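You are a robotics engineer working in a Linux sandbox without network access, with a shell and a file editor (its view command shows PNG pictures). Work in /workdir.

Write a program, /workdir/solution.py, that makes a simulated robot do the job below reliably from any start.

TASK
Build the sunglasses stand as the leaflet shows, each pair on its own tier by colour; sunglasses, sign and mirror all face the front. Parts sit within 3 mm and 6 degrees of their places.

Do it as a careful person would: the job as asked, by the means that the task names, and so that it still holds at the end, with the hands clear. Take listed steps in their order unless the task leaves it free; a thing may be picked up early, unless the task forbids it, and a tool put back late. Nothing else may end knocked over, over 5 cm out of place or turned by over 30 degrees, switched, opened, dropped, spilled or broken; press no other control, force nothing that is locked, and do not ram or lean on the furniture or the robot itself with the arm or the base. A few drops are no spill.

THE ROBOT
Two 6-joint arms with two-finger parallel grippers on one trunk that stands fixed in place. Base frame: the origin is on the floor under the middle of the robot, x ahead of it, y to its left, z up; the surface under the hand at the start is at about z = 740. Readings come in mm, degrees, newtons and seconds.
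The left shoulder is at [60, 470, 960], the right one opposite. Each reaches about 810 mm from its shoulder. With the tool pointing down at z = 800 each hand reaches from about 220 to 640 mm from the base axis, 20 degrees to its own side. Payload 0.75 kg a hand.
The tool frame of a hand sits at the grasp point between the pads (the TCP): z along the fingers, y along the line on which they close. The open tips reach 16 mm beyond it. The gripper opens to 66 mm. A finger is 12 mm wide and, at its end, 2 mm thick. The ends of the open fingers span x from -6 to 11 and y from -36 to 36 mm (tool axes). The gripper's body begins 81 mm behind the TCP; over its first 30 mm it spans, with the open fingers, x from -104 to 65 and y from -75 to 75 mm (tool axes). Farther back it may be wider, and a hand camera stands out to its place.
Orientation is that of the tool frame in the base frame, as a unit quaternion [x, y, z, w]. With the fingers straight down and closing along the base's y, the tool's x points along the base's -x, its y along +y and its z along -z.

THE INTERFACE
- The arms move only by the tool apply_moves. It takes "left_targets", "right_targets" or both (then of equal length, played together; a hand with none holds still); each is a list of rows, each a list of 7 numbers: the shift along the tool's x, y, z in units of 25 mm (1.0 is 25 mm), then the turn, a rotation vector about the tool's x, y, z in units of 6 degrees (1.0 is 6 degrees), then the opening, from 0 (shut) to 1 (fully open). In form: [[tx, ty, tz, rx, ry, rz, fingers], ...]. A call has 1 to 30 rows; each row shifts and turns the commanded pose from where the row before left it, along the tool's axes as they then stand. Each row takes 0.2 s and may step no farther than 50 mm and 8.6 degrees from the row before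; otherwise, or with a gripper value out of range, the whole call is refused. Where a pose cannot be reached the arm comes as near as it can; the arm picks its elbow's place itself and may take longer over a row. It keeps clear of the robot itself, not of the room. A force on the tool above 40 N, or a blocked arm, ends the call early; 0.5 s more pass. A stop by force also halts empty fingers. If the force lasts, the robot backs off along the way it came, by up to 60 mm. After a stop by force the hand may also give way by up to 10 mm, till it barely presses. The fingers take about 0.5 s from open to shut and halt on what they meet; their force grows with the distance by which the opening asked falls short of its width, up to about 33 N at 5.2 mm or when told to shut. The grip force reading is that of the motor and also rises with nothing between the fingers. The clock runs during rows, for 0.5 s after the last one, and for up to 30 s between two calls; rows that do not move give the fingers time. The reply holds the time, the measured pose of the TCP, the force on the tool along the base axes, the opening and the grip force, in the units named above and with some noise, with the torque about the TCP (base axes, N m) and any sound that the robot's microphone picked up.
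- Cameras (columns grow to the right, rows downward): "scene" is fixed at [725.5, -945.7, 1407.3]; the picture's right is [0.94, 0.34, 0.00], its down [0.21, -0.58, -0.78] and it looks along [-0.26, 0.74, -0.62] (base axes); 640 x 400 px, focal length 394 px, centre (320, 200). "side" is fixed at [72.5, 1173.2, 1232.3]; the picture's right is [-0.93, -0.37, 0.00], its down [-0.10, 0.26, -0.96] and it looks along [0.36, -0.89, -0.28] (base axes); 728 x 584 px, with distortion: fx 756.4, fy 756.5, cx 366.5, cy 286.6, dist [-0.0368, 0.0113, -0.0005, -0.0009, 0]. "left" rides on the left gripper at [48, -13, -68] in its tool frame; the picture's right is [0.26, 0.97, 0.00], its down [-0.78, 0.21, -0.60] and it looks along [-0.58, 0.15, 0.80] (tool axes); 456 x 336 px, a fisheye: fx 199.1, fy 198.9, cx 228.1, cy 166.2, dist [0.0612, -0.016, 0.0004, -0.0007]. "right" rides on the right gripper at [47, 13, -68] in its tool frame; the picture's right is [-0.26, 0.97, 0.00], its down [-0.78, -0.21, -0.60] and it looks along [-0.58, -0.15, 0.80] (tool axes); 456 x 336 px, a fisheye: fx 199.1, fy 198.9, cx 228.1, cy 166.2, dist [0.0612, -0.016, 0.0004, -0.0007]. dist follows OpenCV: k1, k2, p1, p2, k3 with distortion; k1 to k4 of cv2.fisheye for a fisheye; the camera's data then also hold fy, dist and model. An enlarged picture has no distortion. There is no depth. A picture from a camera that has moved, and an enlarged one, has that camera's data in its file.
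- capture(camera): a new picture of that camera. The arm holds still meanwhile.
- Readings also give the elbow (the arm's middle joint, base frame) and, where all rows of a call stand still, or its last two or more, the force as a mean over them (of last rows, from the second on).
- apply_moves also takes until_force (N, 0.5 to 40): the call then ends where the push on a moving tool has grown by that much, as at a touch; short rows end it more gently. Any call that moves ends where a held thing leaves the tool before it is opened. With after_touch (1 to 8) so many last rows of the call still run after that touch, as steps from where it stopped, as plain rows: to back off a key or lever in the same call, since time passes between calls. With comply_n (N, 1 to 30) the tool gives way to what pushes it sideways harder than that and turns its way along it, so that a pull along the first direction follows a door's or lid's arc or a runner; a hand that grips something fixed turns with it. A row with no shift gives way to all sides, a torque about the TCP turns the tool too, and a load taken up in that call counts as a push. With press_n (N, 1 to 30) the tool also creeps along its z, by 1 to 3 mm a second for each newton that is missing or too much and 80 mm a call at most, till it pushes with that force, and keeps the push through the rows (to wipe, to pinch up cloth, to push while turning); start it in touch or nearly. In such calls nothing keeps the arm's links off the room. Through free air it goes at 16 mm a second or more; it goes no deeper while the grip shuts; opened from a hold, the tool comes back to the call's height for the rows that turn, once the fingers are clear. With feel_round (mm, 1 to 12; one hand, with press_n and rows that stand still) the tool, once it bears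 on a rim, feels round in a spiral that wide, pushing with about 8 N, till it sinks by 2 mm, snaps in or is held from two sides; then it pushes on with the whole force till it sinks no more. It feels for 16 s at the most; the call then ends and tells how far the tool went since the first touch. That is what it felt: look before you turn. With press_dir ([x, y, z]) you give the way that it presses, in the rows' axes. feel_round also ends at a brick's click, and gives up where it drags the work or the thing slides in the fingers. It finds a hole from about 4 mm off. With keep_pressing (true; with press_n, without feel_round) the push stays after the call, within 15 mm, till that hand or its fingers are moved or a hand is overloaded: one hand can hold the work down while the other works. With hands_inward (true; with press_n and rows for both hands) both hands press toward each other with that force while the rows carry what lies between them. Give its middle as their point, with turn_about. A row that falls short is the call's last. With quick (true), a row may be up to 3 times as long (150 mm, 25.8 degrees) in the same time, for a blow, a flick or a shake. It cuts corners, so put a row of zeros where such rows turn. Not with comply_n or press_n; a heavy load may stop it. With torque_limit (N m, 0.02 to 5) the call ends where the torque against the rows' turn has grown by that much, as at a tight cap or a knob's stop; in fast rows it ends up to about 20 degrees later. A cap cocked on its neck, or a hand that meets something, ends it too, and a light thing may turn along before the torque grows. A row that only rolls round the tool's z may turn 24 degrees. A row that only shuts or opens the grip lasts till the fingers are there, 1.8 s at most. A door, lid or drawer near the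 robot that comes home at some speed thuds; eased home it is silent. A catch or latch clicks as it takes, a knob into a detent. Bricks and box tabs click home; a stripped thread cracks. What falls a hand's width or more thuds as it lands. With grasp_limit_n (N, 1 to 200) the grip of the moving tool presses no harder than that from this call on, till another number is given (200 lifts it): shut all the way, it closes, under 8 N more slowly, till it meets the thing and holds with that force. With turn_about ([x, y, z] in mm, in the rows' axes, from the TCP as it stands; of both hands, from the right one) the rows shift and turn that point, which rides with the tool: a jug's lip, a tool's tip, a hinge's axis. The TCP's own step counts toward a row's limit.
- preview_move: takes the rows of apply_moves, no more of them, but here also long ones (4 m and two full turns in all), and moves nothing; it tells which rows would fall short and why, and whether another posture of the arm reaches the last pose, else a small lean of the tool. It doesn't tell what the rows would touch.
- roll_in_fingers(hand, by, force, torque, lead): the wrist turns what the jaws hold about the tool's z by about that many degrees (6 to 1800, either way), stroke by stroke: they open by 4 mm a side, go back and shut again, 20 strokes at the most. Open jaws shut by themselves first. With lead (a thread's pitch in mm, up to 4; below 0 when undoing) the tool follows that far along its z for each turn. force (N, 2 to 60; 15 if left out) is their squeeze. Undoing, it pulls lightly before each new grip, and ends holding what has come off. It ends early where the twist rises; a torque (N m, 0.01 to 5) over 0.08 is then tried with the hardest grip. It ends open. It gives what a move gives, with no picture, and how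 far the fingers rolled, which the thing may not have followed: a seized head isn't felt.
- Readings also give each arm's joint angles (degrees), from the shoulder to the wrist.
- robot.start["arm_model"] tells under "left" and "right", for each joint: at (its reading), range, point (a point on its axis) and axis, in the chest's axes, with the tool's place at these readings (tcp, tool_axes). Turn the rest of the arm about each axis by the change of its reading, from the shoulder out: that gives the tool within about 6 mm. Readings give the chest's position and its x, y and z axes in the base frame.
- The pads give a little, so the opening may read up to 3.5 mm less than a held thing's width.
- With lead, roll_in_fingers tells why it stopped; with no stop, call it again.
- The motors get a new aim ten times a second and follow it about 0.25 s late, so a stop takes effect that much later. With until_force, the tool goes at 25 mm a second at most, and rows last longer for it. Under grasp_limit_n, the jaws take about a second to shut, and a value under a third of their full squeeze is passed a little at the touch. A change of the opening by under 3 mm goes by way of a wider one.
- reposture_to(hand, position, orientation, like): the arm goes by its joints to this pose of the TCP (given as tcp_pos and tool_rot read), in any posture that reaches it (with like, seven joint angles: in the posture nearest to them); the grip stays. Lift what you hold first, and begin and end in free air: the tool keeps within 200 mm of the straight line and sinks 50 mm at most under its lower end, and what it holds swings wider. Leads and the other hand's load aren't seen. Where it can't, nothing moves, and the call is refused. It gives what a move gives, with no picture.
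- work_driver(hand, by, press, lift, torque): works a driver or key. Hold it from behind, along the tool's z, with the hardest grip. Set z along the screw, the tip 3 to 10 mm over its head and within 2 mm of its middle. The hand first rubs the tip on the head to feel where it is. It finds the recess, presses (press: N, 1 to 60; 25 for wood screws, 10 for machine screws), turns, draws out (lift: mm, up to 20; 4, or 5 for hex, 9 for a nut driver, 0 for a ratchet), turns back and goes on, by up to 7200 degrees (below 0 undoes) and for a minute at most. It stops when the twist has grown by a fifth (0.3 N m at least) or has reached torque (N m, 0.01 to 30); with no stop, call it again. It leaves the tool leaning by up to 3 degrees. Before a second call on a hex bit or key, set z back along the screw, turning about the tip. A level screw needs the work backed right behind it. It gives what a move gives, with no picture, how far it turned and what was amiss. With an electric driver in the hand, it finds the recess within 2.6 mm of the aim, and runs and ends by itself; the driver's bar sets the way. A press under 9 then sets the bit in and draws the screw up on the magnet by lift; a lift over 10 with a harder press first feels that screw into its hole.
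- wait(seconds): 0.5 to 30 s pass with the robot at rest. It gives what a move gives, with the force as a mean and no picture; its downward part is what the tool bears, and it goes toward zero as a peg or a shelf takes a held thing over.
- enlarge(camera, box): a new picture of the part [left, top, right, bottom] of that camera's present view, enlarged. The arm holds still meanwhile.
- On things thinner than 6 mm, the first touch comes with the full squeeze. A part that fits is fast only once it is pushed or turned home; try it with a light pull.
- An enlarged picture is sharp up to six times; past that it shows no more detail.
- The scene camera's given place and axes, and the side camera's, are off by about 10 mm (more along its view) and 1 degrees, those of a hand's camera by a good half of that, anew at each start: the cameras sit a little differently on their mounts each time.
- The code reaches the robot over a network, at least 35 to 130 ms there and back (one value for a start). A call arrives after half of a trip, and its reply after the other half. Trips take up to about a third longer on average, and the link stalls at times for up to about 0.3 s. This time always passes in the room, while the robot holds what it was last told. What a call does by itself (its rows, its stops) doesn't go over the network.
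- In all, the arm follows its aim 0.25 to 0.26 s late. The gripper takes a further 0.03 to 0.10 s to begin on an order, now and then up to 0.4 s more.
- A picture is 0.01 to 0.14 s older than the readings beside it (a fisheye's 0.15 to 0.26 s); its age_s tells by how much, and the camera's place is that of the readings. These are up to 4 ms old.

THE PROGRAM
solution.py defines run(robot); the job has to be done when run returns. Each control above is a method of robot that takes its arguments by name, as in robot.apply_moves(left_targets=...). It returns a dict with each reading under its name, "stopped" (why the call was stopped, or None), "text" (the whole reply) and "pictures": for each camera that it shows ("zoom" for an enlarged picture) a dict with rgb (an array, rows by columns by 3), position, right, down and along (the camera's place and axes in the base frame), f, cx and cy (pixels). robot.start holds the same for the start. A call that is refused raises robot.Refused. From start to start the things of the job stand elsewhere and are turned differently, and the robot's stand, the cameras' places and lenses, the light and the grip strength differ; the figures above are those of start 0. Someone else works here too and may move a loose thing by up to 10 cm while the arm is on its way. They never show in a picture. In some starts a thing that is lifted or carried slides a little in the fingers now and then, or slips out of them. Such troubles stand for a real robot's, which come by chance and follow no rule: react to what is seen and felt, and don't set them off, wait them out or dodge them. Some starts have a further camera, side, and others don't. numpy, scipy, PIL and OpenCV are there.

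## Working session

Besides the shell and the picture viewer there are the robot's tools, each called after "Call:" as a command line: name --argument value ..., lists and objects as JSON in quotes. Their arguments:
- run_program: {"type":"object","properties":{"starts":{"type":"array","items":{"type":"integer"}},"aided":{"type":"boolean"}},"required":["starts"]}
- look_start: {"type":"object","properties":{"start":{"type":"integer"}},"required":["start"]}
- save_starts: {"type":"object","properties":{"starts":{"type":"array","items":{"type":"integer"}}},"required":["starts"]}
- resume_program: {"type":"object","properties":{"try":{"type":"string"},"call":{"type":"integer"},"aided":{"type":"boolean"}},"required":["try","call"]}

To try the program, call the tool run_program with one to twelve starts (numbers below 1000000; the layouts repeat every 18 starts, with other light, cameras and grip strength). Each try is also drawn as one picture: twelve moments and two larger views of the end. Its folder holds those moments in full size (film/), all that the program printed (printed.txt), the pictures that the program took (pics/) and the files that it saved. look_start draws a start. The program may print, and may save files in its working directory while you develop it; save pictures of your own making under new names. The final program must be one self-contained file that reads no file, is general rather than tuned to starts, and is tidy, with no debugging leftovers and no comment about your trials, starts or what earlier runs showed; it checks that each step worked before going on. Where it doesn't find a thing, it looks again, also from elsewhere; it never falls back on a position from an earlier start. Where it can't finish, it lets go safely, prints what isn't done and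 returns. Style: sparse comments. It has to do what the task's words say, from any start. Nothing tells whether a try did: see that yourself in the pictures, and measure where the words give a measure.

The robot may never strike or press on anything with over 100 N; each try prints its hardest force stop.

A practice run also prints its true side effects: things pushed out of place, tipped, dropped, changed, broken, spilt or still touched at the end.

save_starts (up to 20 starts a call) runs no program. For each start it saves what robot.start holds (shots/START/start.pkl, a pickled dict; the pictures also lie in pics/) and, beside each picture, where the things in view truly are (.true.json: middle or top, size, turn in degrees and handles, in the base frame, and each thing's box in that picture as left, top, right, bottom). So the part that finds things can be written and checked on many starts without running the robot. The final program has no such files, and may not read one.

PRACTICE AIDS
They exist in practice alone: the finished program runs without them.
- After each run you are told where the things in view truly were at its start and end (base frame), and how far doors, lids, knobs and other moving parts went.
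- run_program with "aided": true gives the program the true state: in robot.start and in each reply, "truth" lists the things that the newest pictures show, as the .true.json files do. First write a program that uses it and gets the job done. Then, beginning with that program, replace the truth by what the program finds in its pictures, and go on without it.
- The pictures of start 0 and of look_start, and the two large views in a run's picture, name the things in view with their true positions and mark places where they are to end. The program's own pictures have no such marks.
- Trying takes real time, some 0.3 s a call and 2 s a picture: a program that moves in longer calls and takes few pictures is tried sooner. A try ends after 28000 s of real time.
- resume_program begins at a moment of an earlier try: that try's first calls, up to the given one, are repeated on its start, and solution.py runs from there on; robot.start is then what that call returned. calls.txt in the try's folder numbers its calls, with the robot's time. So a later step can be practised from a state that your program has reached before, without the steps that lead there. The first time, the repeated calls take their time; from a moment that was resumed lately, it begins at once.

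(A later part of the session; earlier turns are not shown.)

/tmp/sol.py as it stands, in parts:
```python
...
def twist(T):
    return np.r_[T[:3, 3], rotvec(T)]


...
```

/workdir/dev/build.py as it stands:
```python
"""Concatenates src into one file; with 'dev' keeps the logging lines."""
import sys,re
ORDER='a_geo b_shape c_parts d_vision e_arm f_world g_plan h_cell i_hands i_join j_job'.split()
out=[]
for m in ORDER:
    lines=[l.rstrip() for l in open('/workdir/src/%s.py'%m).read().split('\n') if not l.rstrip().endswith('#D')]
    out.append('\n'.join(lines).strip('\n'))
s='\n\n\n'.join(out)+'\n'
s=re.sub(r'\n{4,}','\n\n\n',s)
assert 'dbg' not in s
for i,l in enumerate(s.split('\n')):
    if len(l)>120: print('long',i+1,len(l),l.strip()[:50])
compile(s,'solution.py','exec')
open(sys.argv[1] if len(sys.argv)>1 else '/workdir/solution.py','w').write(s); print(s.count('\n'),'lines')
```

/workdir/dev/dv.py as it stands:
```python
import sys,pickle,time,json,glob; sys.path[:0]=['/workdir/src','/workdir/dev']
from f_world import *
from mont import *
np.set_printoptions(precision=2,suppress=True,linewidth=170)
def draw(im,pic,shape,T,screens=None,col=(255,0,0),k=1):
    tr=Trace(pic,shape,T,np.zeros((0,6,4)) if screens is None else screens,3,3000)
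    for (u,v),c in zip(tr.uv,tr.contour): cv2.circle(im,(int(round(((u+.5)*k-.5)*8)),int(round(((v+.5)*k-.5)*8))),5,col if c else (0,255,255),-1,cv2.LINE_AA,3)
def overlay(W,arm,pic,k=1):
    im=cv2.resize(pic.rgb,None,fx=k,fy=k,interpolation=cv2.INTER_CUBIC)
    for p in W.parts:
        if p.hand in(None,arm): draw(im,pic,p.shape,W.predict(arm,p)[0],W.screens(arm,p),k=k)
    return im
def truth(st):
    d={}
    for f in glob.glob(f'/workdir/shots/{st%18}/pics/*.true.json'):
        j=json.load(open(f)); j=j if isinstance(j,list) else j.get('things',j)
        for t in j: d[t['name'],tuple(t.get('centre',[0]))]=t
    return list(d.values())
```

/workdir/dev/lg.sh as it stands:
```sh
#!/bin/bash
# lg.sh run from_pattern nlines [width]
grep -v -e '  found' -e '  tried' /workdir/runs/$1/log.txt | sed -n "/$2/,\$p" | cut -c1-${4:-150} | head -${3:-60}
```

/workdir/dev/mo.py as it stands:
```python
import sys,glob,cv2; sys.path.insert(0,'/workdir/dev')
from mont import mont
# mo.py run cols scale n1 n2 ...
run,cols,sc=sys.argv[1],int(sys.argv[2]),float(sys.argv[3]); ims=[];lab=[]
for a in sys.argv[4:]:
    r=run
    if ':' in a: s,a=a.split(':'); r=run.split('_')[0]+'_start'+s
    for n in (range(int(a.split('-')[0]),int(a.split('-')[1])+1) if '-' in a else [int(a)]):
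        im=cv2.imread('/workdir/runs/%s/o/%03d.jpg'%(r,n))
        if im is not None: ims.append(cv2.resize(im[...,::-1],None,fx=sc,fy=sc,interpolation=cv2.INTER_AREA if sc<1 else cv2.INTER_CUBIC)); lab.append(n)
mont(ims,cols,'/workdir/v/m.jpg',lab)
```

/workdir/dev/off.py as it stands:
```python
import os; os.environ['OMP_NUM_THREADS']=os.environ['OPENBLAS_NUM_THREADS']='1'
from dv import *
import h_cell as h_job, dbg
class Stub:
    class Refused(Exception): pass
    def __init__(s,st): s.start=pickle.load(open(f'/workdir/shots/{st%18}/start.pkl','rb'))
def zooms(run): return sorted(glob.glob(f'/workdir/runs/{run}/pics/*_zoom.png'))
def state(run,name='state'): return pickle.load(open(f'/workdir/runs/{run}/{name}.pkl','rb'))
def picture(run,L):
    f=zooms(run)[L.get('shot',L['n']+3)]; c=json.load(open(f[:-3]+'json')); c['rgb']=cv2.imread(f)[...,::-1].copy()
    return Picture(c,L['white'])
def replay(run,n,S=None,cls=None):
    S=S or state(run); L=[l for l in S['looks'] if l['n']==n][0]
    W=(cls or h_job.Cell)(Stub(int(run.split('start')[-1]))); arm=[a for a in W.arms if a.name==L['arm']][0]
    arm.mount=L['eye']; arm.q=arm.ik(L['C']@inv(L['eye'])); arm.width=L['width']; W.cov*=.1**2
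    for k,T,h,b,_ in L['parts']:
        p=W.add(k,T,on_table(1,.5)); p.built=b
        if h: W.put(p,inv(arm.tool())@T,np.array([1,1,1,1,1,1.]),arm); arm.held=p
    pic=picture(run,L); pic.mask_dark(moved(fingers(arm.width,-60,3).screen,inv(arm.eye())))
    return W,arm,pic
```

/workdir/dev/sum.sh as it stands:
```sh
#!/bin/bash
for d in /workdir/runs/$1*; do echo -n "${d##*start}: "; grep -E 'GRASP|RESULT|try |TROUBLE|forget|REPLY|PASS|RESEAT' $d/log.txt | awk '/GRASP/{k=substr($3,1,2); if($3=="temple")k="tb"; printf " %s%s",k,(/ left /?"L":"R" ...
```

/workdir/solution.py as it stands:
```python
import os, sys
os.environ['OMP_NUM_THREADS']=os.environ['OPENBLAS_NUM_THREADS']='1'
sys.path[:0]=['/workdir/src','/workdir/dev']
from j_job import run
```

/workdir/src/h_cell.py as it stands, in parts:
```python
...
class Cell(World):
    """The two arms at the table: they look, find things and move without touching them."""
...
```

Call:
run_program --starts '[111,115,116,118,119,121,123,124]'

```text
start 111: the program ran to its end; ended at 5956 s after 5226 calls; force stops 1, the hardest at 40 N; side effects: none; picture: runs/028_start111/film.png
truly, at the start (base frame, mm): stand plinth middle [459.0, -16.0, 777.0], turned 180.0 degrees; tier beam middle [396.0, -148.0, 752.0], turned -82.0 degrees; grooved bar middle [627.0, -50.0, 747.0], turned 169.0 degrees; temple bar middle [500.0, -380.0, 748.0], turned -90.0 degrees; show sunglasses middle [378.0, 393.0, 762.0], turned -109.0 degrees; stand post middle [358.0, -73.0, 786.0], turned 174.0 degrees; tier beam middle [351.0, -256.0, 752.0], turned -102.0 degrees; grooved bar middle [611.0, -187.0, 747.0], turned -175.0 degrees; temple bar middle [557.0, -356.0, 748.0], turned -81.0 degrees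; show sunglasses middle [286.0, 226.0, 761.0], turned -98.0 degrees; stand post middle [331.0, 33.0, 786.0], turned -171.0 degrees; tier beam middle [378.0, -432.0, 752.0], turned -46.0 degrees; grooved bar middle [679.0, -264.0, 747.0], turned 18.0 degrees; temple bar middle [712.0, -411.0, 748.0], turned -64.0 degrees; show sunglasses middle [444.0, 180.0, 763.0], turned -107.0 degrees; stand post middle [285.0, -65.0, 786.0], turned 30.0 degrees
truly, at the end (base frame, mm): stand plinth middle [460.0, -18.0, 777.0], turned 180.0 degrees; tier beam middle [461.0, -36.0, 948.0], turned -180.0 degrees; grooved bar middle [460.0, 20.0, 795.0], turned -177.0 degrees; temple bar middle [460.0, -109.0, 797.0], turned 1.0 degrees; show sunglasses middle [461.0, 19.0, 820.0], turned -177.0 degrees; stand post middle [358.0, -73.0, 786.0], turned 174.0 degrees; tier beam middle [460.0, -45.0, 788.0], turned 0.0 degrees; grooved bar middle [460.0, 30.0, 944.0], turned 180.0 degrees; temple bar middle [460.0, -110.0, 875.0], turned 1.0 degrees; show sunglasses middle [461.0, 23.0, 897.0], turned 180.0 degrees; stand post middle [460.0, -39.0, 928.0], turned -180.0 degrees; tier beam middle [460.0, -45.0, 866.0], turned 180.0 degrees; grooved bar middle [460.0, 21.0, 873.0], turned 0.0 degrees; temple bar middle [597.0, -260.0, 748.0], turned -122.0 degrees; show sunglasses middle [462.0, 22.0, 970.0], turned 180.0 degrees; stand post middle [460.0, -45.0, 846.0], turned 0.0 degrees
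Setback: the yellow sunglasses does not go in
Setback: the yellow sunglasses does not go in
Setback: the yellow sunglasses does not go in
Setback: the yellow sunglasses does not show in the hand
Setback: the yellow sunglasses does not go in
Setback: the yellow sunglasses does not go in
Setback: the yellow sunglasses does not show in the hand
Setback: the teal sunglasses does not go in
Setback: the teal sunglasses does not go in
Setback: the teal sunglasses does not go in
Setback: the teal sunglasses does not go in
Setback: the teal sunglasses does not go in
Setback: the teal sunglasses does not go in
Setback: the pink sunglasses does not go in
Setback: the pink sunglasses does not go in
Setback: the pink sunglasses does not go in
Setback: the pink sunglasses does not go in
Setback: the pink sunglasses does not go in
Setback: the pink sunglasses does not go in
Setback: the pink sunglasses does not go in
Setback: the fingers missed the pink sunglasses
Not done: the fingers missed the pink sunglasses. Still to fit: pink sunglasses, post, cap, mirror.

start 115: the program ran to its end; ended at 1016 s after 651 calls; force stops 0; side effects: none; picture: runs/028_start115/film.png
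truly, at the start (base frame, mm): stand plinth middle [631.0, -99.0, 777.0], turned 0.0 degrees; tier beam middle [372.0, -220.0, 752.0], turned 117.0 degrees; grooved bar middle [505.0, -247.0, 747.0], turned -95.0 degrees; temple bar middle [474.0, -511.0, 748.0], turned -86.0 degrees; show sunglasses middle [316.0, 268.0, 762.0], turned -91.0 degrees; stand post middle [386.0, -18.0, 786.0], turned -110.0 degrees; tier beam middle [373.0, -322.0, 752.0], turned -91.0 degrees; grooved bar middle [680.0, -246.0, 747.0], turned 167.0 degrees; temple bar middle [545.0, -482.0, 748.0], turned -84.0 degrees; show sunglasses middle [290.0, 37.0, 761.0], turned -95.0 degrees; stand post middle [315.0, -115.0, 786.0], turned -159.0 degrees; tier beam middle [371.0, -382.0, 752.0], turned -100.0 degrees; grooved bar middle [732.0, -401.0, 747.0], turned 123.0 degrees; temple bar middle [593.0, -470.0, 748.0], turned -90.0 degrees; show sunglasses middle [441.0, 94.0, 763.0], turned -78.0 degrees; stand post middle [518.0, -110.0, 786.0], turned -57.0 degrees
truly, at the end (base frame, mm): stand plinth middle [330.0, -39.0, 777.0], turned -1.0 degrees; tier beam middle [331.0, -13.0, 788.0], turned 179.0 degrees; grooved bar middle [329.0, -78.0, 795.0], turned 179.0 degrees; temple bar middle [332.0, 51.0, 796.0], turned 179.0 degrees; show sunglasses middle [329.0, -77.0, 820.0], turned -1.0 degrees; stand post middle [330.0, -14.0, 924.0], turned -1.0 degrees; tier beam middle [331.0, -13.0, 866.0], turned 179.0 degrees; grooved bar middle [330.0, -78.0, 873.0], turned -1.0 degrees; temple bar middle [545.0, -482.0, 748.0], turned -84.0 degrees; show sunglasses middle [330.0, -79.0, 897.0], turned -1.0 degrees; stand post middle [331.0, -14.0, 846.0], turned 179.0 degrees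; tier beam middle [320.0, 170.0, 752.0], turned 41.0 degrees; grooved bar middle [732.0, -401.0, 747.0], turned 123.0 degrees; temple bar middle [332.0, 52.0, 875.0], turned -2.0 degrees; show sunglasses middle [504.0, 376.0, 763.0], turned -31.0 degrees; stand post middle [504.0, -686.0, 786.0], turned -173.0 degrees
Setback: the beam is not where it was
Setback: the beam does not show in the other hand
Setback: the beam does not show in the other hand
Setback: the beam does not show in the other hand
Setback: the beam does not show in the other hand
Setback: the beam does not show in the other hand
Setback: the beam does not show in the other hand
Setback: the beam does not show in the hand
Setback: the beam does not show in the hand
Not done: the beam does not show in the hand. Still to fit: beam, temple bar, grooved bar, pink sunglasses, post, cap, mirror.

start 116: the program ran to its end; ended at 935 s after 730 calls; force stops 0; side effects: none; picture: runs/028_start116/film.png
truly, at the start (base frame, mm): stand plinth middle [494.0, -95.0, 777.0], turned -176.0 degrees; tier beam middle [362.0, -255.0, 752.0], turned -90.0 degrees; grooved bar middle [319.0, -543.0, 747.0], turned 175.0 degrees; temple bar middle [453.0, -523.0, 748.0], turned 86.0 degrees; show sunglasses middle [334.0, 280.0, 762.0], turned -87.0 degrees; stand post middle [525.0, 82.0, 786.0], turned 18.0 degrees; tier beam middle [343.0, -309.0, 752.0], turned 92.0 degrees; grooved bar middle [339.0, -169.0, 747.0], turned -8.0 degrees; temple bar middle [551.0, -475.0, 748.0], turned -120.0 degrees; show sunglasses middle [290.0, 56.0, 761.0], turned -80.0 degrees; stand post middle [356.0, 51.0, 786.0], turned -37.0 degrees; tier beam middle [367.0, -373.0, 752.0],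 turned -84.0 degrees; grooved bar middle [648.0, -117.0, 747.0], turned 142.0 degrees; temple bar middle [719.0, -310.0, 748.0], turned 79.0 degrees; show sunglasses middle [482.0, 100.0, 763.0], turned -86.0 degrees; stand post middle [315.0, -448.0, 786.0], turned -160.0 degrees
truly, at the end (base frame, mm): stand plinth middle [319.0, -106.0, 777.0], turned -177.0 degrees; tier beam middle [320.0, -132.0, 866.0], turned -176.0 degrees; grooved bar middle [517.0, -269.0, 747.0], turned -161.0 degrees; temple bar middle [325.0, -196.0, 874.0], turned 4.0 degrees; show sunglasses middle [316.0, -67.0, 820.0], turned -176.0 degrees; stand post middle [525.0, 82.0, 786.0], turned 18.0 degrees; tier beam middle [342.0, -305.0, 752.0], turned 89.0 degrees; grooved bar middle [317.0, -67.0, 795.0], turned 4.0 degrees; temple bar middle [324.0, -197.0, 796.0], turned 4.0 degrees; show sunglasses middle [290.0, 56.0, 761.0], turned -80.0 degrees; stand post middle [356.0, 51.0, 786.0], turned -37.0 degrees; tier beam middle [320.0, -132.0, 788.0], turned 3.0 degrees; grooved bar middle [576.0, -97.0, 747.0], turned -116.0 degrees; temple bar middle [719.0, -310.0, 748.0], turned 79.0 degrees; show sunglasses middle [482.0, 100.0, 763.0], turned -86.0 degrees; stand post middle [320.0, -132.0, 846.0], turned 3.0 degrees
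Setback: the right arm was stopped
Setback: the grooved bar does not go in
Setback: the grooved bar does not go in
Setback: there is no room to set the grooved bar down
Setback: there is no room to set the grooved bar down
Setback: there is no room to set the grooved bar down
Setback: there is no room to set the grooved bar down
Setback: there is no room to set the grooved bar down
Setback: there is no room to set the grooved bar down
Not done: there is no room to set the grooved bar down. Still to fit: grooved bar, teal sunglasses, post, beam, temple bar, grooved bar, pink sunglasses, post, cap, mirror.

start 118: the program ran to its end; ended at 1451 s after 990 calls; force stops 0; side effects: none; picture: runs/028_start118/film.png
truly, at the start (base frame, mm): stand plinth middle [446.0, -86.0, 777.0], turned 87.0 degrees; tier beam middle [322.0, -506.0, 752.0], turned 133.0 degrees; grooved bar middle [617.0, 12.0, 747.0], turned -88.0 degrees; temple bar middle [449.0, -490.0, 748.0], turned -79.0 degrees; show sunglasses middle [459.0, 312.0, 762.0], turned -119.0 degrees; stand post middle [519.0, 113.0, 786.0], turned 148.0 degrees; tier beam middle [354.0, -302.0, 752.0], turned -93.0 degrees; grooved bar middle [378.0, -217.0, 747.0], turned -151.0 degrees; temple bar middle [522.0, -430.0, 748.0], turned -99.0 degrees; show sunglasses middle [307.0, 133.0, 761.0], turned -98.0 degrees; stand post middle [609.0, -156.0, 786.0], turned 87.0 degrees; tier beam middle [344.0, -360.0, 752.0], turned -82.0 degrees; grooved bar middle [535.0, -242.0, 747.0], turned 57.0 degrees; temple bar middle [733.0, -438.0, 748.0], turned 72.0 degrees; show sunglasses middle [446.0, 115.0, 763.0], turned -98.0 degrees; stand post middle [300.0, -138.0, 786.0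], turned -74.0 degrees
truly, at the end (base frame, mm): stand plinth middle [446.0, -86.0, 777.0], turned 87.0 degrees; tier beam middle [420.0, -84.0, 944.0], turned -92.0 degrees; grooved bar middle [484.0, -87.0, 951.0], turned -92.0 degrees; temple bar middle [355.0, -83.0, 874.0], turned -91.0 degrees; show sunglasses middle [485.0, -87.0, 820.0], turned 87.0 degrees; stand post middle [420.0, -84.0, 1002.0], turned 88.0 degrees; tier beam middle [420.0, -85.0, 866.0], turned -92.0 degrees; grooved bar middle [485.0, -87.0, 873.0], turned -90.0 degrees; temple bar middle [355.0, -82.0, 796.0], turned -92.0 degrees; show sunglasses middle [486.0, -87.0, 897.0], turned 89.0 degrees; stand post middle [420.0, -85.0, 924.0], turned 88.0 degrees; tier beam middle [420.0, -85.0, 788.0], turned -93.0 degrees; grooved bar middle [484.0, -88.0, 795.0], turned -93.0 degrees; temple bar middle [354.0, -82.0, 952.0], turned 88.0 degrees; show sunglasses middle [483.0, -88.0, 977.0], turned 87.0 degrees; stand post middle [420.0, -85.0, 846.0], turned -93.0 degrees
Setback: the sign does not show in the hand
Setback: the sign does not show in the hand

start 119: the program ran to its end; ended at 384 s after 229 calls; force stops 1, the hardest at 43 N; side effects: cs post0 is still touched; cs rear1 is still touched; picture: runs/028_start119/film.png
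truly, at the start (base frame, mm): stand plinth middle [499.0, 5.0, 777.0], turned -5.0 degrees; tier beam middle [347.0, -132.0, 752.0], turned 95.0 degrees; grooved bar middle [507.0, -197.0, 747.0], turned -83.0 degrees; temple bar middle [666.0, -130.0, 748.0], turned 54.0 degrees; show sunglasses middle [358.0, 385.0, 762.0], turned -103.0 degrees; stand post middle [352.0, 82.0, 786.0], turned 33.0 degrees; tier beam middle [371.0, -212.0, 752.0], turned -90.0 degrees; grooved bar middle [740.0, -292.0, 747.0], turned -159.0 degrees; temple bar middle [533.0, -406.0, 748.0], turned -98.0 degrees; show sunglasses middle [344.0, 205.0, 761.0], turned -109.0 degrees; stand post middle [382.0, 14.0, 786.0], turned -33.0 degrees; tier beam middle [357.0, -265.0, 752.0], turned -92.0 degrees; grooved bar middle [329.0, -371.0, 747.0], turned 29.0 degrees; temple bar middle [750.0, -377.0, 748.0], turned -3.0 degrees; show sunglasses middle [499.0, 196.0, 763.0], turned -90.0 degrees; stand post middle [284.0, 45.0, 786.0], turned -11.0 degrees
truly, at the end (base frame, mm): stand plinth middle [389.0, -15.0, 777.0], turned -7.0 degrees; tier beam middle [392.0, 11.0, 788.0], turned 172.0 degrees; grooved bar middle [507.0, -197.0, 747.0], turned -83.0 degrees; temple bar middle [666.0, -130.0, 748.0], turned 54.0 degrees; show sunglasses middle [358.0, 385.0, 762.0], turned -103.0 degrees; stand post middle [349.0, 154.0, 786.0], turned -4.0 degrees; tier beam middle [371.0, -212.0, 752.0], turned -90.0 degrees; grooved bar middle [740.0, -292.0, 747.0], turned -159.0 degrees; temple bar middle [330.0, 161.0, 835.0], turned 131.0 degrees; show sunglasses middle [490.0, 497.0, 761.0], turned -20.0 degrees; stand post middle [423.0, 182.0, 786.0], turned -80.0 degrees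; tier beam middle [357.0, -265.0, 752.0], turned -92.0 degrees; grooved bar middle [329.0, -371.0, 747.0], turned 29.0 degrees; temple bar middle [750.0, -377.0, 748.0], turned -3.0 degrees; show sunglasses middle [499.0, 196.0, 763.0], turned -90.0 degrees; stand post middle [284.0, 45.0, 786.0], turned -11.0 degrees
Setback: there is no room to set the temple bar down
Setback: there is no room to set the temple bar down
Setback: there is no room to set the temple bar down
Setback: there is no room to set the temple bar down
Setback: there is no room to set the temple bar down
Setback: there is no room to set the temple bar down
Setback: there is no room to set the temple bar down
Setback: there is no room to set the temple bar down
While withdrawing: the left arm was stopped
Not done: there is no room to set the temple bar down. Still to fit: temple bar, grooved bar, yellow sunglasses, post, beam, temple bar, grooved bar, teal sunglasses, post, beam, temple bar, grooved bar, pink sunglasses, post, cap, mirror.

start 121: the program ran to its end; ended at 1634 s after 1388 calls; force stops 0; side effects: none; picture: runs/028_start121/film.png
truly, at the start (base frame, mm): stand plinth middle [494.0, -28.0, 777.0], turned -2.0 degrees; tier beam middle [362.0, -163.0, 752.0], turned -86.0 degrees; grooved bar middle [688.0, -167.0, 747.0], turned -4.0 degrees; temple bar middle [468.0, -372.0, 748.0], turned -81.0 degrees; show sunglasses middle [359.0, 379.0, 762.0], turned -94.0 degrees; stand post middle [348.0, 187.0, 786.0], turned -98.0 degrees; tier beam middle [358.0, -234.0, 752.0], turned -86.0 degrees; grooved bar middle [412.0, -381.0, 747.0], turned -86.0 degrees; temple bar middle [543.0, -406.0, 748.0], turned -89.0 degrees; show sunglasses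 middle [281.0, 193.0, 761.0], turned -102.0 degrees; stand post middle [637.0, -60.0, 786.0], turned 47.0 degrees; tier beam middle [324.0, -364.0, 752.0], turned 151.0 degrees; grooved bar middle [518.0, -211.0, 747.0], turned -97.0 degrees; temple bar middle [709.0, -346.0, 748.0], turned 177.0 degrees; show sunglasses middle [460.0, 150.0, 763.0], turned -81.0 degrees; stand post middle [337.0, 1.0, 786.0], turned 174.0 degrees
truly, at the end (base frame, mm): stand plinth middle [347.0, -6.0, 777.0], turned -4.0 degrees; tier beam middle [349.0, 20.0, 866.0], turned 176.0 degrees; grooved bar middle [688.0, -167.0, 747.0], turned -4.0 degrees; temple bar middle [302.0, 461.0, 752.0], turned 20.0 degrees; show sunglasses middle [346.0, -44.0, 820.0], turned 1.0 degrees; stand post middle [348.0, 187.0, 786.0], turned -98.0 degrees; tier beam middle [348.0, 20.0, 788.0], turned 178.0 degrees; grooved bar middle [412.0, -381.0, 747.0], turned -86.0 degrees; temple bar middle [351.0, 85.0, 796.0], turned 178.0 degrees; show sunglasses middle [281.0, 193.0, 761.0], turned -102.0 degrees; stand post middle [637.0, -60.0, 786.0], turned 47.0 degrees; tier beam middle [324.0, -364.0, 752.0], turned 151.0 degrees; grooved bar middle [346.0, -45.0, 795.0], turned -179.0 degrees; temple bar middle [709.0, -346.0, 748.0], turned 177.0 degrees; show sunglasses middle [460.0, 150.0, 763.0], turned -81.0 degrees; stand post middle [349.0, 20.0, 846.0], turned 176.0 degrees
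Setback: the yellow sunglasses is not where it was
Setback: the yellow sunglasses is not where it was
Setback: the yellow sunglasses does not go in
Setback: the yellow sunglasses does not go in
Setback: the yellow sunglasses does not go in
Setback: the yellow sunglasses does not go in
Setback: there is no room to set the temple bar down
Setback: there is no room to set the temple bar down
Setback: there is no room to set the temple bar down
Setback: there is no room to set the temple bar down
Setback: there is no room to set the temple bar down
Setback: there is no room to set the temple bar down
Setback: there is no room to set the temple bar down
Setback: there is no room to set the temple bar down
Not done: there is no room to set the temple bar down. Still to fit: temple bar, grooved bar, teal sunglasses, post, beam, temple bar, grooved bar, pink sunglasses, post, cap, mirror.

start 123: the program ran to its end; ended at 1312 s after 842 calls; force stops 0; side effects: none; picture: runs/028_start123/film.png
truly, at the start (base frame, mm): stand plinth middle [611.0, -65.0, 777.0], turned -93.0 degrees; tier beam middle [372.0, -266.0, 752.0], turned -93.0 degrees; grooved bar middle [425.0, -529.0, 747.0], turned 103.0 degrees; temple bar middle [607.0, -469.0, 748.0], turned -81.0 degrees; show sunglasses middle [302.0, 249.0, 762.0], turned -66.0 degrees; stand post middle [423.0, 63.0, 786.0], turned 99.0 degrees; tier beam middle [359.0, -171.0, 752.0], turned 65.0 degrees; grooved bar middle [707.0, -465.0, 747.0], turned -126.0 degrees; temple bar middle [677.0, -318.0, 748.0], turned 1.0 degrees; show sunglasses middle [332.0, 66.0, 761.0], turned -75.0 degrees; stand post middle [478.0, -54.0, 786.0], turned -124.0 degrees; tier beam middle [398.0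, -317.0, 752.0], turned -90.0 degrees; grooved bar middle [690.0, -220.0, 747.0], turned 32.0 degrees; temple bar middle [522.0, -339.0, 748.0], turned -88.0 degrees; show sunglasses middle [488.0, 62.0, 763.0], turned -84.0 degrees; stand post middle [543.0, 94.0, 786.0], turned -166.0 degrees
truly, at the end (base frame, mm): stand plinth middle [353.0, -52.0, 777.0], turned -96.0 degrees; tier beam middle [378.0, -55.0, 944.0], turned -97.0 degrees; grooved bar middle [314.0, -50.0, 795.0], turned 85.0 degrees; temple bar middle [444.0, -61.0, 796.0], turned 86.0 degrees; show sunglasses middle [315.0, -50.0, 820.0], turned -95.0 degrees; stand post middle [379.0, -55.0, 1002.0], turned 83.0 degrees; tier beam middle [379.0, -55.0, 788.0], turned -95.0 degrees; grooved bar middle [314.0, -46.0, 951.0], turned -96.0 degrees; temple bar middle [442.0, -63.0, 952.0], turned 82.0 degrees; show sunglasses middle [315.0, -49.0, 897.0], turned -95.0 degrees; stand post middle [379.0, -54.0, 846.0], turned -96.0 degrees; tier beam middle [379.0, -55.0, 866.0], turned -96.0 degrees; grooved bar middle [315.0, -48.0, 873.0], turned 84.0 degrees; temple bar middle [443.0, -62.0, 874.0], turned -96.0 degrees; show sunglasses middle [314.0, -46.0, 977.0], turned -95.0 degrees; stand post middle [379.0, -55.0, 924.0], turned -96.0 degrees
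Setback: the post is not where it was
Setback: the post is not where it was
Setback: the post is not where it was
Setback: the post is not where it was
Setback: out of the left arm's reach
Setback: out of the left arm's reach
Setback: out of the left arm's reach
Setback: out of the left arm's reach
Setback: out of the left arm's reach
Setback: out of the left arm's reach
Setback: out of the left arm's reach
Setback: out of the left arm's reach
Not done: out of the left arm's reach. Still to fit: mirror.

start 124: the program ran to its end; ended at 673 s after 451 calls; force stops 0; side effects: none; picture: runs/028_start124/film.png
truly, at the start (base frame, mm): stand plinth middle [522.0, -60.0, 777.0], turned 6.0 degrees; tier beam middle [403.0, -201.0, 752.0], turned -79.0 degrees; grooved bar middle [536.0, -265.0, 747.0], turned -92.0 degrees; temple bar middle [503.0, -469.0, 748.0], turned -96.0 degrees; show sunglasses middle [350.0, 336.0, 762.0], turned -89.0 degrees; stand post middle [471.0, 125.0, 786.0], turned 88.0 degrees; tier beam middle [416.0, -272.0, 752.0], turned -90.0 degrees; grooved bar middle [659.0, -118.0, 747.0], turned 45.0 degrees; temple bar middle [591.0, -487.0, 748.0], turned 78.0 degrees; show sunglasses middle [344.0, 86.0, 761.0], turned -66.0 degrees; stand post middle [592.0, -247.0, 786.0], turned -75.0 degrees; tier beam middle [416.0, -348.0, 752.0], turned -90.0 degrees; grooved bar middle [696.0, -281.0, 747.0], turned 134.0 degrees; temple bar middle [750.0, -461.0, 748.0], turned -135.0 degrees; show sunglasses middle [535.0, 155.0, 763.0], turned -106.0 degrees; stand post middle [389.0, -57.0, 786.0], turned -131.0 degrees
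truly, at the end (base frame, mm): stand plinth middle [321.0, 16.0, 777.0], turned 6.0 degrees; tier beam middle [319.0, 42.0, 788.0], turned -173.0 degrees; grooved bar middle [327.0, -22.0, 795.0], turned 6.0 degrees; temple bar middle [312.0, 107.0, 796.0], turned -172.0 degrees; show sunglasses middle [325.0, -22.0, 820.0], turned 6.0 degrees; stand post middle [319.0, 43.0, 846.0], turned 7.0 degrees; tier beam middle [416.0, -268.0, 752.0], turned -93.0 degrees; grooved bar middle [326.0, -21.0, 873.0], turned 7.0 degrees; temple bar middle [310.0, 108.0, 875.0], turned 7.0 degrees; show sunglasses middle [326.0, -21.0, 897.0], turned 7.0 degrees; stand post middle [592.0, -247.0, 786.0], turned -75.0 degrees; tier beam middle [318.0, 43.0, 866.0], turned -173.0 degrees; grooved bar middle [696.0, -281.0, 747.0], turned 134.0 degrees; temple bar middle [750.0, -461.0, 748.0], turned -135.0 degrees; show sunglasses middle [535.0, 155.0, 763.0], turned -106.0 degrees; stand post middle [319.0, 43.0, 924.0], turned -173.0 degrees
Setback: the right arm was stopped
Setback: the beam is out of reach
Setback: the beam is out of reach
Setback: the beam is out of reach
Setback: the beam is out of reach
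Setback: the beam is out of reach
Setback: the beam is out of reach
Setback: the beam is out of reach
Setback: the beam is out of reach
Not done: the beam is out of reach. Still to fit: beam, temple bar, grooved bar, pink sunglasses, post, cap, mirror.
```

```bash
cd /workdir; cp -r src bak_ctx8a; dev/sum.sh 028 | cut -c1-420; dev/lg.sh 028_start111 "GRASP yellow" 60 140
```

```text
111:  grR S siL+r beR-+r tbR----------+r grR-+r yeL------------ T----------+rr- T------------ T T------------ T------------ T yeL T---+rr poR+r beR-+r tbR-+r grR+r teL------------ T------------ T------------ T teL------------ T------------ T------------ T teL+r poR----+r beR+r tbR tbR+rr-+r grR grL+r piL piL------------ T------------ T------------ T piL------------ T------------ T------------ T piL+rr+rr+rr+rr+rr+rr+
115:  siL piL poR teR poR poR plR siL PASS+r beR+r tbR+r grR-+r yeL-+rr+r poR+r beR F F T beR+r tbR--+r grR+r teR+rr+r poR+r beR PASS T PASS T PASS T PASS T PASS T PASS T PASS T T F
116:  grR plR grR siL+r beR+r tbR+r grR-+r yeL-------+r poR+r beR S T F beR+r tbR+r grR------------ T--+rr--------- T T T T T T T F
118:  siL PASS PASS PASS T PASS T F siL PASS+r beR-+r tbR+r grR-+r yeL+r poR-+r beR+r tbR-+r grR grR+r teL------+rr----+r poR+r beR-+r tbR tbR+r grR grR-+r piL PASS piR+r poL poR-+r caR+r miL PASS PASS+r
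119:  poL beR teL poL plR siL+r beR+r tbR PASS T T T T T T T T S
121:  poR plR siL-+r beR-+r tbR+r grR-+r yeL F T yeL F T yeL------------ T yeL------------ T------------ T------------ T yeL----+r poR+r beR+r tbR PASS T T T T T T T T F
123:  teL piL poL plR siL-+r beR+r tbR+r grR+r yeL+r poL F T poL F T poL F T poL F T poL+r beR+r tbR+r grR+r teL+rr--+r poL--+r beR-+r tbR-+r grR+r piL-+r poL-+r caR+r miL T T T T T T T T F
124:  poR teL plR siL-+r beR+r tbR+r grR+r yeL+rr+r poL+r beR S T F beR+r tbR-+r grR-+r teL+rr+r poR+r T T T T T T T T
 412 GRASP yellow sunglasses left 17 [376.2 401.3 740.2] tilt 18.0 skew 0 at [ 0.   0.  29.5]
 419 L80 l yellow[0.45 0.38 0.87 n500 s1.4] holder[0.41 0.36 0.86 n167 s0.6]
 421 L81 l yellow[0.44 0.37 0.91 n500 s0.9] holder[0.37 0.35 0.84 n156 s1.0] mirror[0.78 0.60 0.77 n69 s1.4]
 422   at grip [ 1.9 -0.5  0.4]
 423   width 5.3 6.0
 426 L82 l yellow[0.43 0.37 0.85 n468 s1.0] holder[0.44 0.35 0.83 n185 s1.7] mirror[0.79 0.73 0.89 n174 s1.2] pink[0.39 0.39 0.75 n59 s0.9]
 426   held [ 4.   0.1  1.6 -0.1 -0.2 -0.1]
 431 L83 l yellow[0.51 0.49 0.79 n468 s0.8] gbar[0.62 0.57 0.90 n428 s1.3] beam[0.73 0.26 0.96 n145 s1.1] plinth[0.36 0.27 0.95 n222 s0.5] t
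 433   carry   [-2.9 -1.   0.7  0.2  0.3  0.7] [  6.7 -11.2  -1.7]
 434   carry   [-1.8 -0.3  2.1  0.3  0.3  0.2] [ 0.7 -0.1  2.4]
 435 L84 l yellow[0.48 0.47 0.81 n474 s0.4] gbar[0.52 0.51 0.91 n97 s0.5] plinth[0.51 0.46 0.98 n239 s0.7] beam[0.64 0.39 0.99 n148 s1.2] si
 435 CHECKPOINT 291 enter
 437   carry   [-1.7  0.2  1.3  0.3  0.2  0.3] [ 1.4 -0.7  1.5]
 438   carry   [-1.5 -0.   1.4  0.3  0.1  0.2] [ 0.6 -1.4  2.7]
 438   carry   [-1.6 -0.8 -0.5  0.   0.2 -0. ] [ 1.6 -1.1  1.9]
 439   carry   [-1.  -0.8  0.2 -0.1  0.1 -0. ] [-3.6  5.7 -0.6]
 441   carry   [-1.1  0.6  1.1  0.2  0.2  0.1] [-1.7  4.4  1.4]
 442   carry   [-0.2  0.   0.1 -0.   0.  -0.1] [-3.1  3.2 -0.3]
 443 L85 l yellow[0.50 0.50 0.76 n478 s0.3] gbar[0.47 0.45 0.78 n133 s0.4] plinth[0.53 0.48 0.94 n232 s0.5] beam[0.61 0.28 0.99 n148 s0.6] s
 443   lay [ 1.5  2.1  1.7 -0.  -0.2 -0.2]
 445   carry   [-0.3  0.  -0.3  0.1  0.   0.3] [  7.5 -10.2  -2.8]
 447 L86 l yellow[0.51 0.51 0.75 n478 s0.1] gbar[0.46 0.45 0.75 n132 s0.6] plinth[0.54 0.48 0.95 n226 s0.6] beam[0.61 0.32 0.99 n150 s0.7] s
 447   lay [ 1.3  2.   1.2  0.2 -0.1  0.2]
 449   carry   [-0.4 -0.3 -1.1  0.2  0.1 -0. ] [  7.8 -10.9  -0.9]
 451   carry   [ 0.5 -1.3 -0.2 -0.3 -0.2  0.2] [-5.4  8.7  0.3]
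 452   carry   [-0.2  0.6 -0.9  0.1  0.  -0.2] [ 1.5 -2.2  2.1]
 454   carry   [ 0.3  0.2 -1.2  0.  -0.2 -0.2] [-3.5  3.3  0.3]
 455   carry   [ 0.4 -1.7 -0.5 -0.2 -0.2  0.4] [ 3.4 -5.7 -2.4]
 456 L87 l yellow[0.51 0.50 0.74 n477 s0.4] gbar[0.63 0.47 0.81 n131 s0.7] plinth[0.53 0.49 0.95 n217 s0.3] beam[0.61 0.35 0.99 n155 s0.8] s
 456   lay [ 2.1  0.4  1.  -0.1 -0.5  0.2]
 456   try 0 False [0. 0.]
 458 L88 l yellow[0.50 0.49 0.77 n477 s0.1] gbar[0.64 0.48 0.79 n131 s0.2] plinth[0.51 0.49 0.95 n216 s0.3] beam[0.62 0.35 0.98 n152 s0.9] s
 459   down [ 1.8  0.5  1.  -0.2 -0.5  0.2]
 462   carry   [-0.4  1.1  2.1  0.3  0.   0.1] [ 6.9 -8.2 -2.1]
 464 L89 l yellow[0.48 0.47 0.73 n474 s0.3] gbar[0.53 0.51 0.86 n98 s0.8] plinth[0.52 0.48 0.97 n222 s0.4] beam[0.66 0.37 0.99 n152 s0.9] si
 464 CHECKPOINT 310 enter
 466   carry   [ 1.5  0.7 -0.   0.1  0.1 -0.1] [-1.   2.5  1.5]
 467   carry   [ 0.9  0.  -0.7 -0.3  0.1 -0.1] [-6.1  7.5 -0.6]
 468   carry   [ 0.5  1.1  0.4 -0.1  0.2 -0.3] [ 0.7 -2.   1.4]
 469   carry   [ 0.4  0.6 -0.1  0.2 -0.1  0. ] [-1.1  1.4  1.5]
 470   carry   [-1.  -0.1  0.4  0.2 -0.1  0.2] [-0.5  1.9  1.6]
 471   carry   [-1.1 -0.4  0.5  0.1 -0.   0.2] [ 4.1 -4.9 -2.5]
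 472   carry   [-1.1 -0.3  0.9  0.   0.1  0.1] [ 5.8 -8.4 -2.7]
 473   carry   [-0.1  0.2  0.5  0.   0.1 -0. ] [  7.6 -10.5  -1.5]
 474 L90 l yellow[0.50 0.49 0.76 n477 s0.3] gbar[0.46 0.45 0.79 n133 s0.8] plinth[0.52 0.48 0.95 n218 s0.7] beam[0.61 0.33 0.99 n149 s0.6] s
 475   lay [ 1.2  2.3  2.1 -0.1 -0.2 -0.1]
 476   carry   [ 0.4  0.3 -0.5  0.1  0.1 -0.1] [  8.  -10.2  -2. ]
 477 L91 l yellow[0.51 0.51 0.77 n478 s0.1] gbar[0.47 0.46 0.70 n133 s0.5] plinth[0.53 0.47 0.93 n220 s0.6] beam[0.62 0.31 0.99 n150 s0.8] s
 478   lay [ 1.8  2.3  1.   0.1 -0.1 -0.2]
 479   carry   [ 0.3  0.2  0.   0.   0.1 -0.1] [ 7.  -8.9 -2.3]
 481 L92 l yellow[0.50 0.49 0.77 n478 s0.0] gbar[0.46 0.45 0.79 n133 s0.3] plinth[0.53 0.47 0.95 n220 s0.3] beam[0.63 0.34 0.98 n150 s0.7] s
 481   lay [ 1.8  2.2  1.5  0.1 -0.1 -0.2]
 481   try 1 False [-1.4 -0.3]
 482 L93 l yellow[0.50 0.49 0.70 n480 s0.1] gbar[0.46 0.45 0.79 n132 s0.2] plinth[0.54 0.49 0.97 n219 s0.4] beam[0.62 0.36 0.98 n154 s0.9] s
 483   down [ 1.6  2.2  1.6  0.1 -0.1 -0.1]
 485   carry   [-0.4  2.   4.1  0.4  0.1 -0. ] [  7.2 -10.   -0.8]
 486 L94 l yellow[0.47 0.42 0.75 n474 s0.3] gbar[0.55 0.51 0.85 n102 s0.8] plinth[0.53 0.49 0.98 n220 s0.7] beam[0.66 0.36 0.99 n153 s0.9] s
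 487 CHECKPOINT 327 enter
 489   carry   [ 1.1  0.9  0.3 -0.   0.1 -0.1] [-1.3  2.3  0.3]
 490   carry   [ 1.3  0.2 -0.5 -0.4 -0.  -0.3] [-1.8  2.1  2.3]
```

```bash
cd /workdir/dev; cat > /tmp/a.py <<'EOF'
from off import *
S=state('028_start111'); W=h_job.Cell(Stub(111)); arm=W.arms[1]
L={l['n']:l for l in S['looks']}
for n in range(84,96):
    l=L[n]; mv=[m for m in S['moves'] if m['look']==n-1]
    P={k:T for k,T,h,b,_ in l['parts'] if b or h}
    G=P['grooved bar']
    print(n,'read at move',mv and arm.fk(mv[-1]['q'])[:3,3],'at look',arm.fk(l['q'])[:3,3],'cam',l['C'][:3,3],'gbar',G[:3,3],'gl',P['yellow sunglasses'][:3,3],'plinth',P['plinth'][:2,3])
EOF
PYTHONPATH=. python /tmp/a.py; python mo.py 028_start111 3 1 85 86 87
```

```text
Traceback (most recent call last):
  File "/tmp/a.py", line 1, in <module>
    from off import *
  File "/workdir/dev/off.py", line 2, in <module>
    from dv import *
  File "/workdir/dev/dv.py", line 2, in <module>
    from f_world import *
  File "/workdir/src/f_world.py", line 1, in <module>
    from c_parts import *  #D
    ^^^^^^^^^^^^^^^^^^^^^
  File "/workdir/src/c_parts.py", line 1, in <module>
    from b_shape import *  #D
    ^^^^^^^^^^^^^^^^^^^^^
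  File "/workdir/src/b_shape.py", line 1, in <module>
    from a_geo import *  #D
    ^^^^^^^^^^^^^^^^^^^
  File "/workdir/src/a_geo.py", line 4, in <module>
    import cv2
ModuleNotFoundError: No module named 'cv2'
```

View /workdir/v/m.jpg

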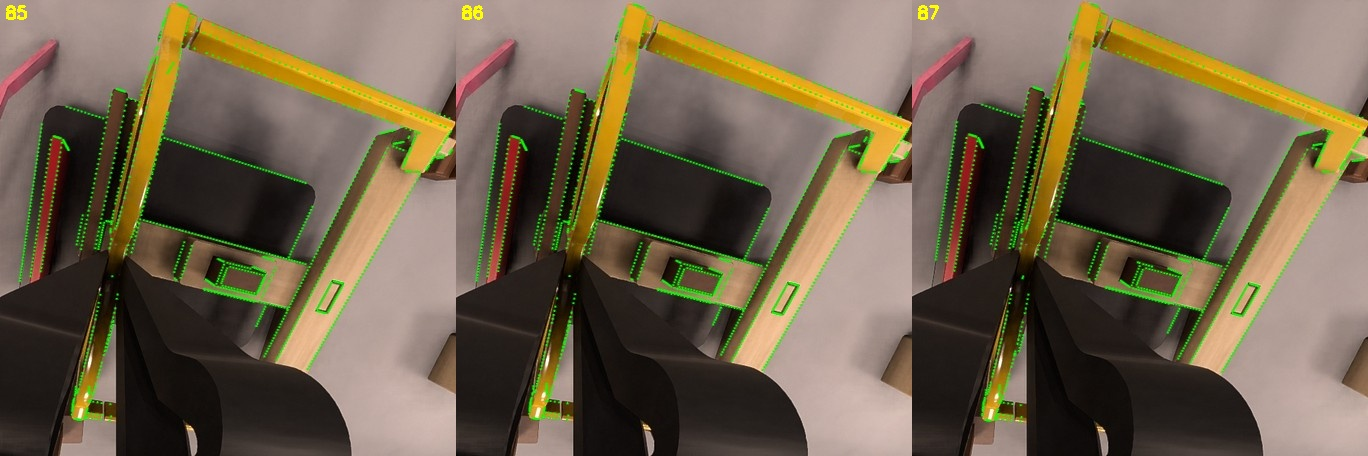

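```bash
cd /workdir/dev; cat > r.sh <<'EOF'
#!/bin/bash
cd /workdir/dev; OMP_NUM_THREADS=1 python - "$@"
EOF
chmod +x r.sh; ./r.sh < /tmp/a.py; sed -n 298,304p ../runs/028_start111/calls.txt | cut -c1-300
```

```text
84 read at move [449.11  22.53 855.24] at look [447.54  20.78 855.  ] cam [476.38  39.43 938.67] gbar [459.64  29.95 788.04] gl [459.97  28.15 814.62] plinth [459.81  -8.8 ]
85 read at move [447.41  22.23 840.14] at look [445.79  20.1  840.03] cam [475.02  38.41 923.55] gbar [459.59  29.92 787.99] gl [458.15  27.77 799.64] plinth [459.78  -8.87]
86 read at move [447.41  22.13 839.64] at look [445.89  20.26 839.65] cam [474.93  39.09 923.07] gbar [459.64  29.94 787.97] gl [458.33  27.81 799.15] plinth [459.85  -8.84]
87 read at move [446.81  23.63 839.54] at look [445.27  21.72 839.37] cam [474.74  39.9  922.72] gbar [459.65  29.93 787.94] gl [457.56  29.43 798.9 ] plinth [459.88  -8.85]
88 read at move [] at look [445.28  21.71 839.56] cam [474.66  39.92 922.84] gbar [459.37  30.03 787.97] gl [457.48  29.47 799.01] plinth [459.72  -8.78]
89 read at move [447.01  21.63 855.54] at look [445.77  19.65 855.43] cam [474.38  38.37 938.98] gbar [459.72  29.56 787.96] gl [458.27  26.86 814.93] plinth [459.96  -9.07]
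90 read at move [447.31  21.73 840.54] at look [445.99  19.86 840.47] cam [475.    38.14 924.03] gbar [459.67  29.73 787.96] gl [458.47  27.39 800.02] plinth [459.98  -8.87]
91 read at move [446.61  22.03 839.44] at look [445.19  20.08 839.28] cam [474.22  38.59 922.85] gbar [459.65  29.74 787.92] gl [457.81  27.35 798.94] plinth [459.94  -8.85]
92 read at move [446.61  22.13 839.84] at look [445.21  20.16 839.68] cam [474.28  38.7  923.26] gbar [459.67  29.73 787.89] gl [457.9   27.43 799.37] plinth [459.96  -8.86]
93 read at move [] at look [445.22  20.25 839.78] cam [474.21  38.85 923.43] gbar [459.47  29.8  787.94] gl [457.85  27.56 799.53] plinth [459.8   -8.84]
94 read at move [447.01  20.83 857.24] at look [445.36  19.04 857.33] cam [474.21  37.98 940.97] gbar [459.61  29.48 787.95] gl [457.84  25.93 816.97] plinth [459.83  -8.95]
95 read at move [446.91  22.13 839.34] at look [445.24  20.35 839.15] cam [474.34  39.19 922.74] gbar [459.56  29.54 787.93] gl [457.81  27.64 798.78] plinth [459.86  -8.91]
298 451.8 s enlarge
299 453.5 s apply_moves
300 453.6 s enlarge
301 455.1 s apply_moves
302 456.4 s apply_moves
303 457.6 s apply_moves
304 458.8 s apply_moves
```

```bash
cd /workdir/dev; ./r.sh <<'EOF'
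from off import *
W=h_job.Cell(Stub(111))
for run in sorted(os.path.basename(d) for d in glob.glob('/workdir/runs/02[78]_*')):
    S=state(run); out=run
    for arm in W.arms:
        D=[]
        for l in S['looks'][:400]:
            mv=[m for m in S['moves'] if m['look']==l['n']-1 and m['arm']==arm.name]
            if l['arm']==arm.name and mv: D.append(twist(inv(arm.fk(mv[-1]['q']))@arm.fk(l['q'])))
        D=np.array(D); out+=' %s %s sd %s'%(arm.name[0],np.round(np.median(D,0),2).tolist(),np.round(1.48*np.median(abs(D-np.median(D,0)),0)[:3],2).tolist())
    print(out)
EOF
ls ../runs/028_start111/pics | head -8; cat ../runs/028_start111/pics/000_left.json; echo; cat ../runs/028_start111/pics/001_zoom.json
```

```text
027_start102 r [0.09, -1.11, -0.02, 0.01, -0.03, -0.05] sd [0.4, 0.3, 0.31] l [0.93, 0.04, -0.15, -0.02, -0.01, -0.04] sd [0.67, 1.09, 0.18]
027_start105 r [-0.33, -0.03, -0.21, -0.09, 0.02, -0.01] sd [0.14, 0.09, 0.18] l [0.66, 0.19, 0.32, -0.03, -0.02, -0.01] sd [0.57, 0.89, 0.27]
027_start90 r [-0.71, 0.22, 0.02, -0.12, -0.01, -0.05] sd [0.5, 0.54, 0.23] l [0.03, -0.49, -0.15, -0.06, -0.02, 0.01] sd [0.46, 0.56, 0.32]
027_start91 r [-1.02, -0.27, -0.0, -0.01, -0.05, -0.08] sd [0.69, 0.53, 0.2] l [-0.37, -1.26, -0.31, -0.02, 0.03, 0.01] sd [0.41, 0.58, 0.24]
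027_start96 r [-0.06, 0.05, -0.04, -0.03, -0.06, -0.06] sd [0.2, 0.25, 0.21] l [1.34, -0.07, -0.26, -0.01, 0.04, 0.07] sd [0.19, 0.27, 0.31]
027_start99 r [-0.26, -0.1, 0.09, -0.05, -0.06, -0.08] sd [0.25, 0.51, 0.28] l [-0.0, -1.74, -0.07, 0.08, 0.06, 0.05] sd [0.24, 0.24, 0.2]
028_start111 r [1.26, -0.15, 0.1, -0.07, -0.04, -0.05] sd [0.54, 0.26, 0.21] l [-1.48, 1.87, -0.33, -0.06, -0.12, 0.03] sd [0.19, 0.17, 0.17]
028_start115 r [0.31, 0.43, -0.02, 0.01, -0.01, -0.03] sd [0.42, 0.64, 0.22] l [-0.32, -0.88, -0.36, -0.02, 0.03, 0.06] sd [0.73, 0.6, 0.31]
028_start116 r [0.33, 0.21, -0.04, 0.12, -0.05, 0.02] sd [0.52, 0.64, 0.17] l [-1.77, -0.13, -0.49, 0.01, -0.06, 0.02] sd [0.21, 0.21, 0.2]
028_start118 r [-0.72, 0.09, -0.13, 0.06, -0.01, -0.01] sd [0.74, 0.76, 0.25] l [1.81, 0.85, -0.52, 0.01, -0.07, 0.04] sd [0.37, 0.36, 0.32]
028_start119 r [-0.59, 0.2, -0.07, 0.07, -0.02, -0.01] sd [0.55, 0.57, 0.25] l [0.88, -0.53, 0.29, -0.02, -0.06, 0.06] sd [0.93, 1.22, 0.27]
028_start121 r [0.43, 0.13, 0.06, -0.05, 0.07, -0.07] sd [0.84, 0.51, 0.21] l [-0.42, 2.08, 0.22, -0.06, 0.05, -0.04] sd [0.18, 0.17, 0.18]
028_start123 r [-0.5, 0.14, -0.13, 0.07, 0.03, -0.05] sd [0.53, 0.44, 0.19] l [-0.57, -0.84, -0.11, 0.07, -0.04, 0.03] sd [0.48, 0.44, 0.31]
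028_start124 r [0.61, 0.08, -0.18, 0.16, -0.02, -0.01] sd [0.49, 0.41, 0.2] l [-0.21, 0.05, 0.33, -0.01, -0.04, 0.03] sd [0.45, 0.23, 0.13]
000_left.json
000_left.png
000_right.json
000_right.png
000_scene.json
000_scene.png
000_side.json
000_side.png
{"position": [237.9, 26.0, 1119.4], "right": [-0.2534, 0.9672, 0.0171], "down": [0.7817, 0.1943, 0.5925], "along": [0.5698, 0.1635, -0.8054], "f": 199.1, "cx": 228.1, "cy": 166.2, "fy": 198.9, "dist": [0.0612, -0.016, 0.0004, -0.0007], "model": "fisheye", "age_s": 0.195}cat: ../runs/028_start111/pics/001_zoom.json: No such file or directory
```

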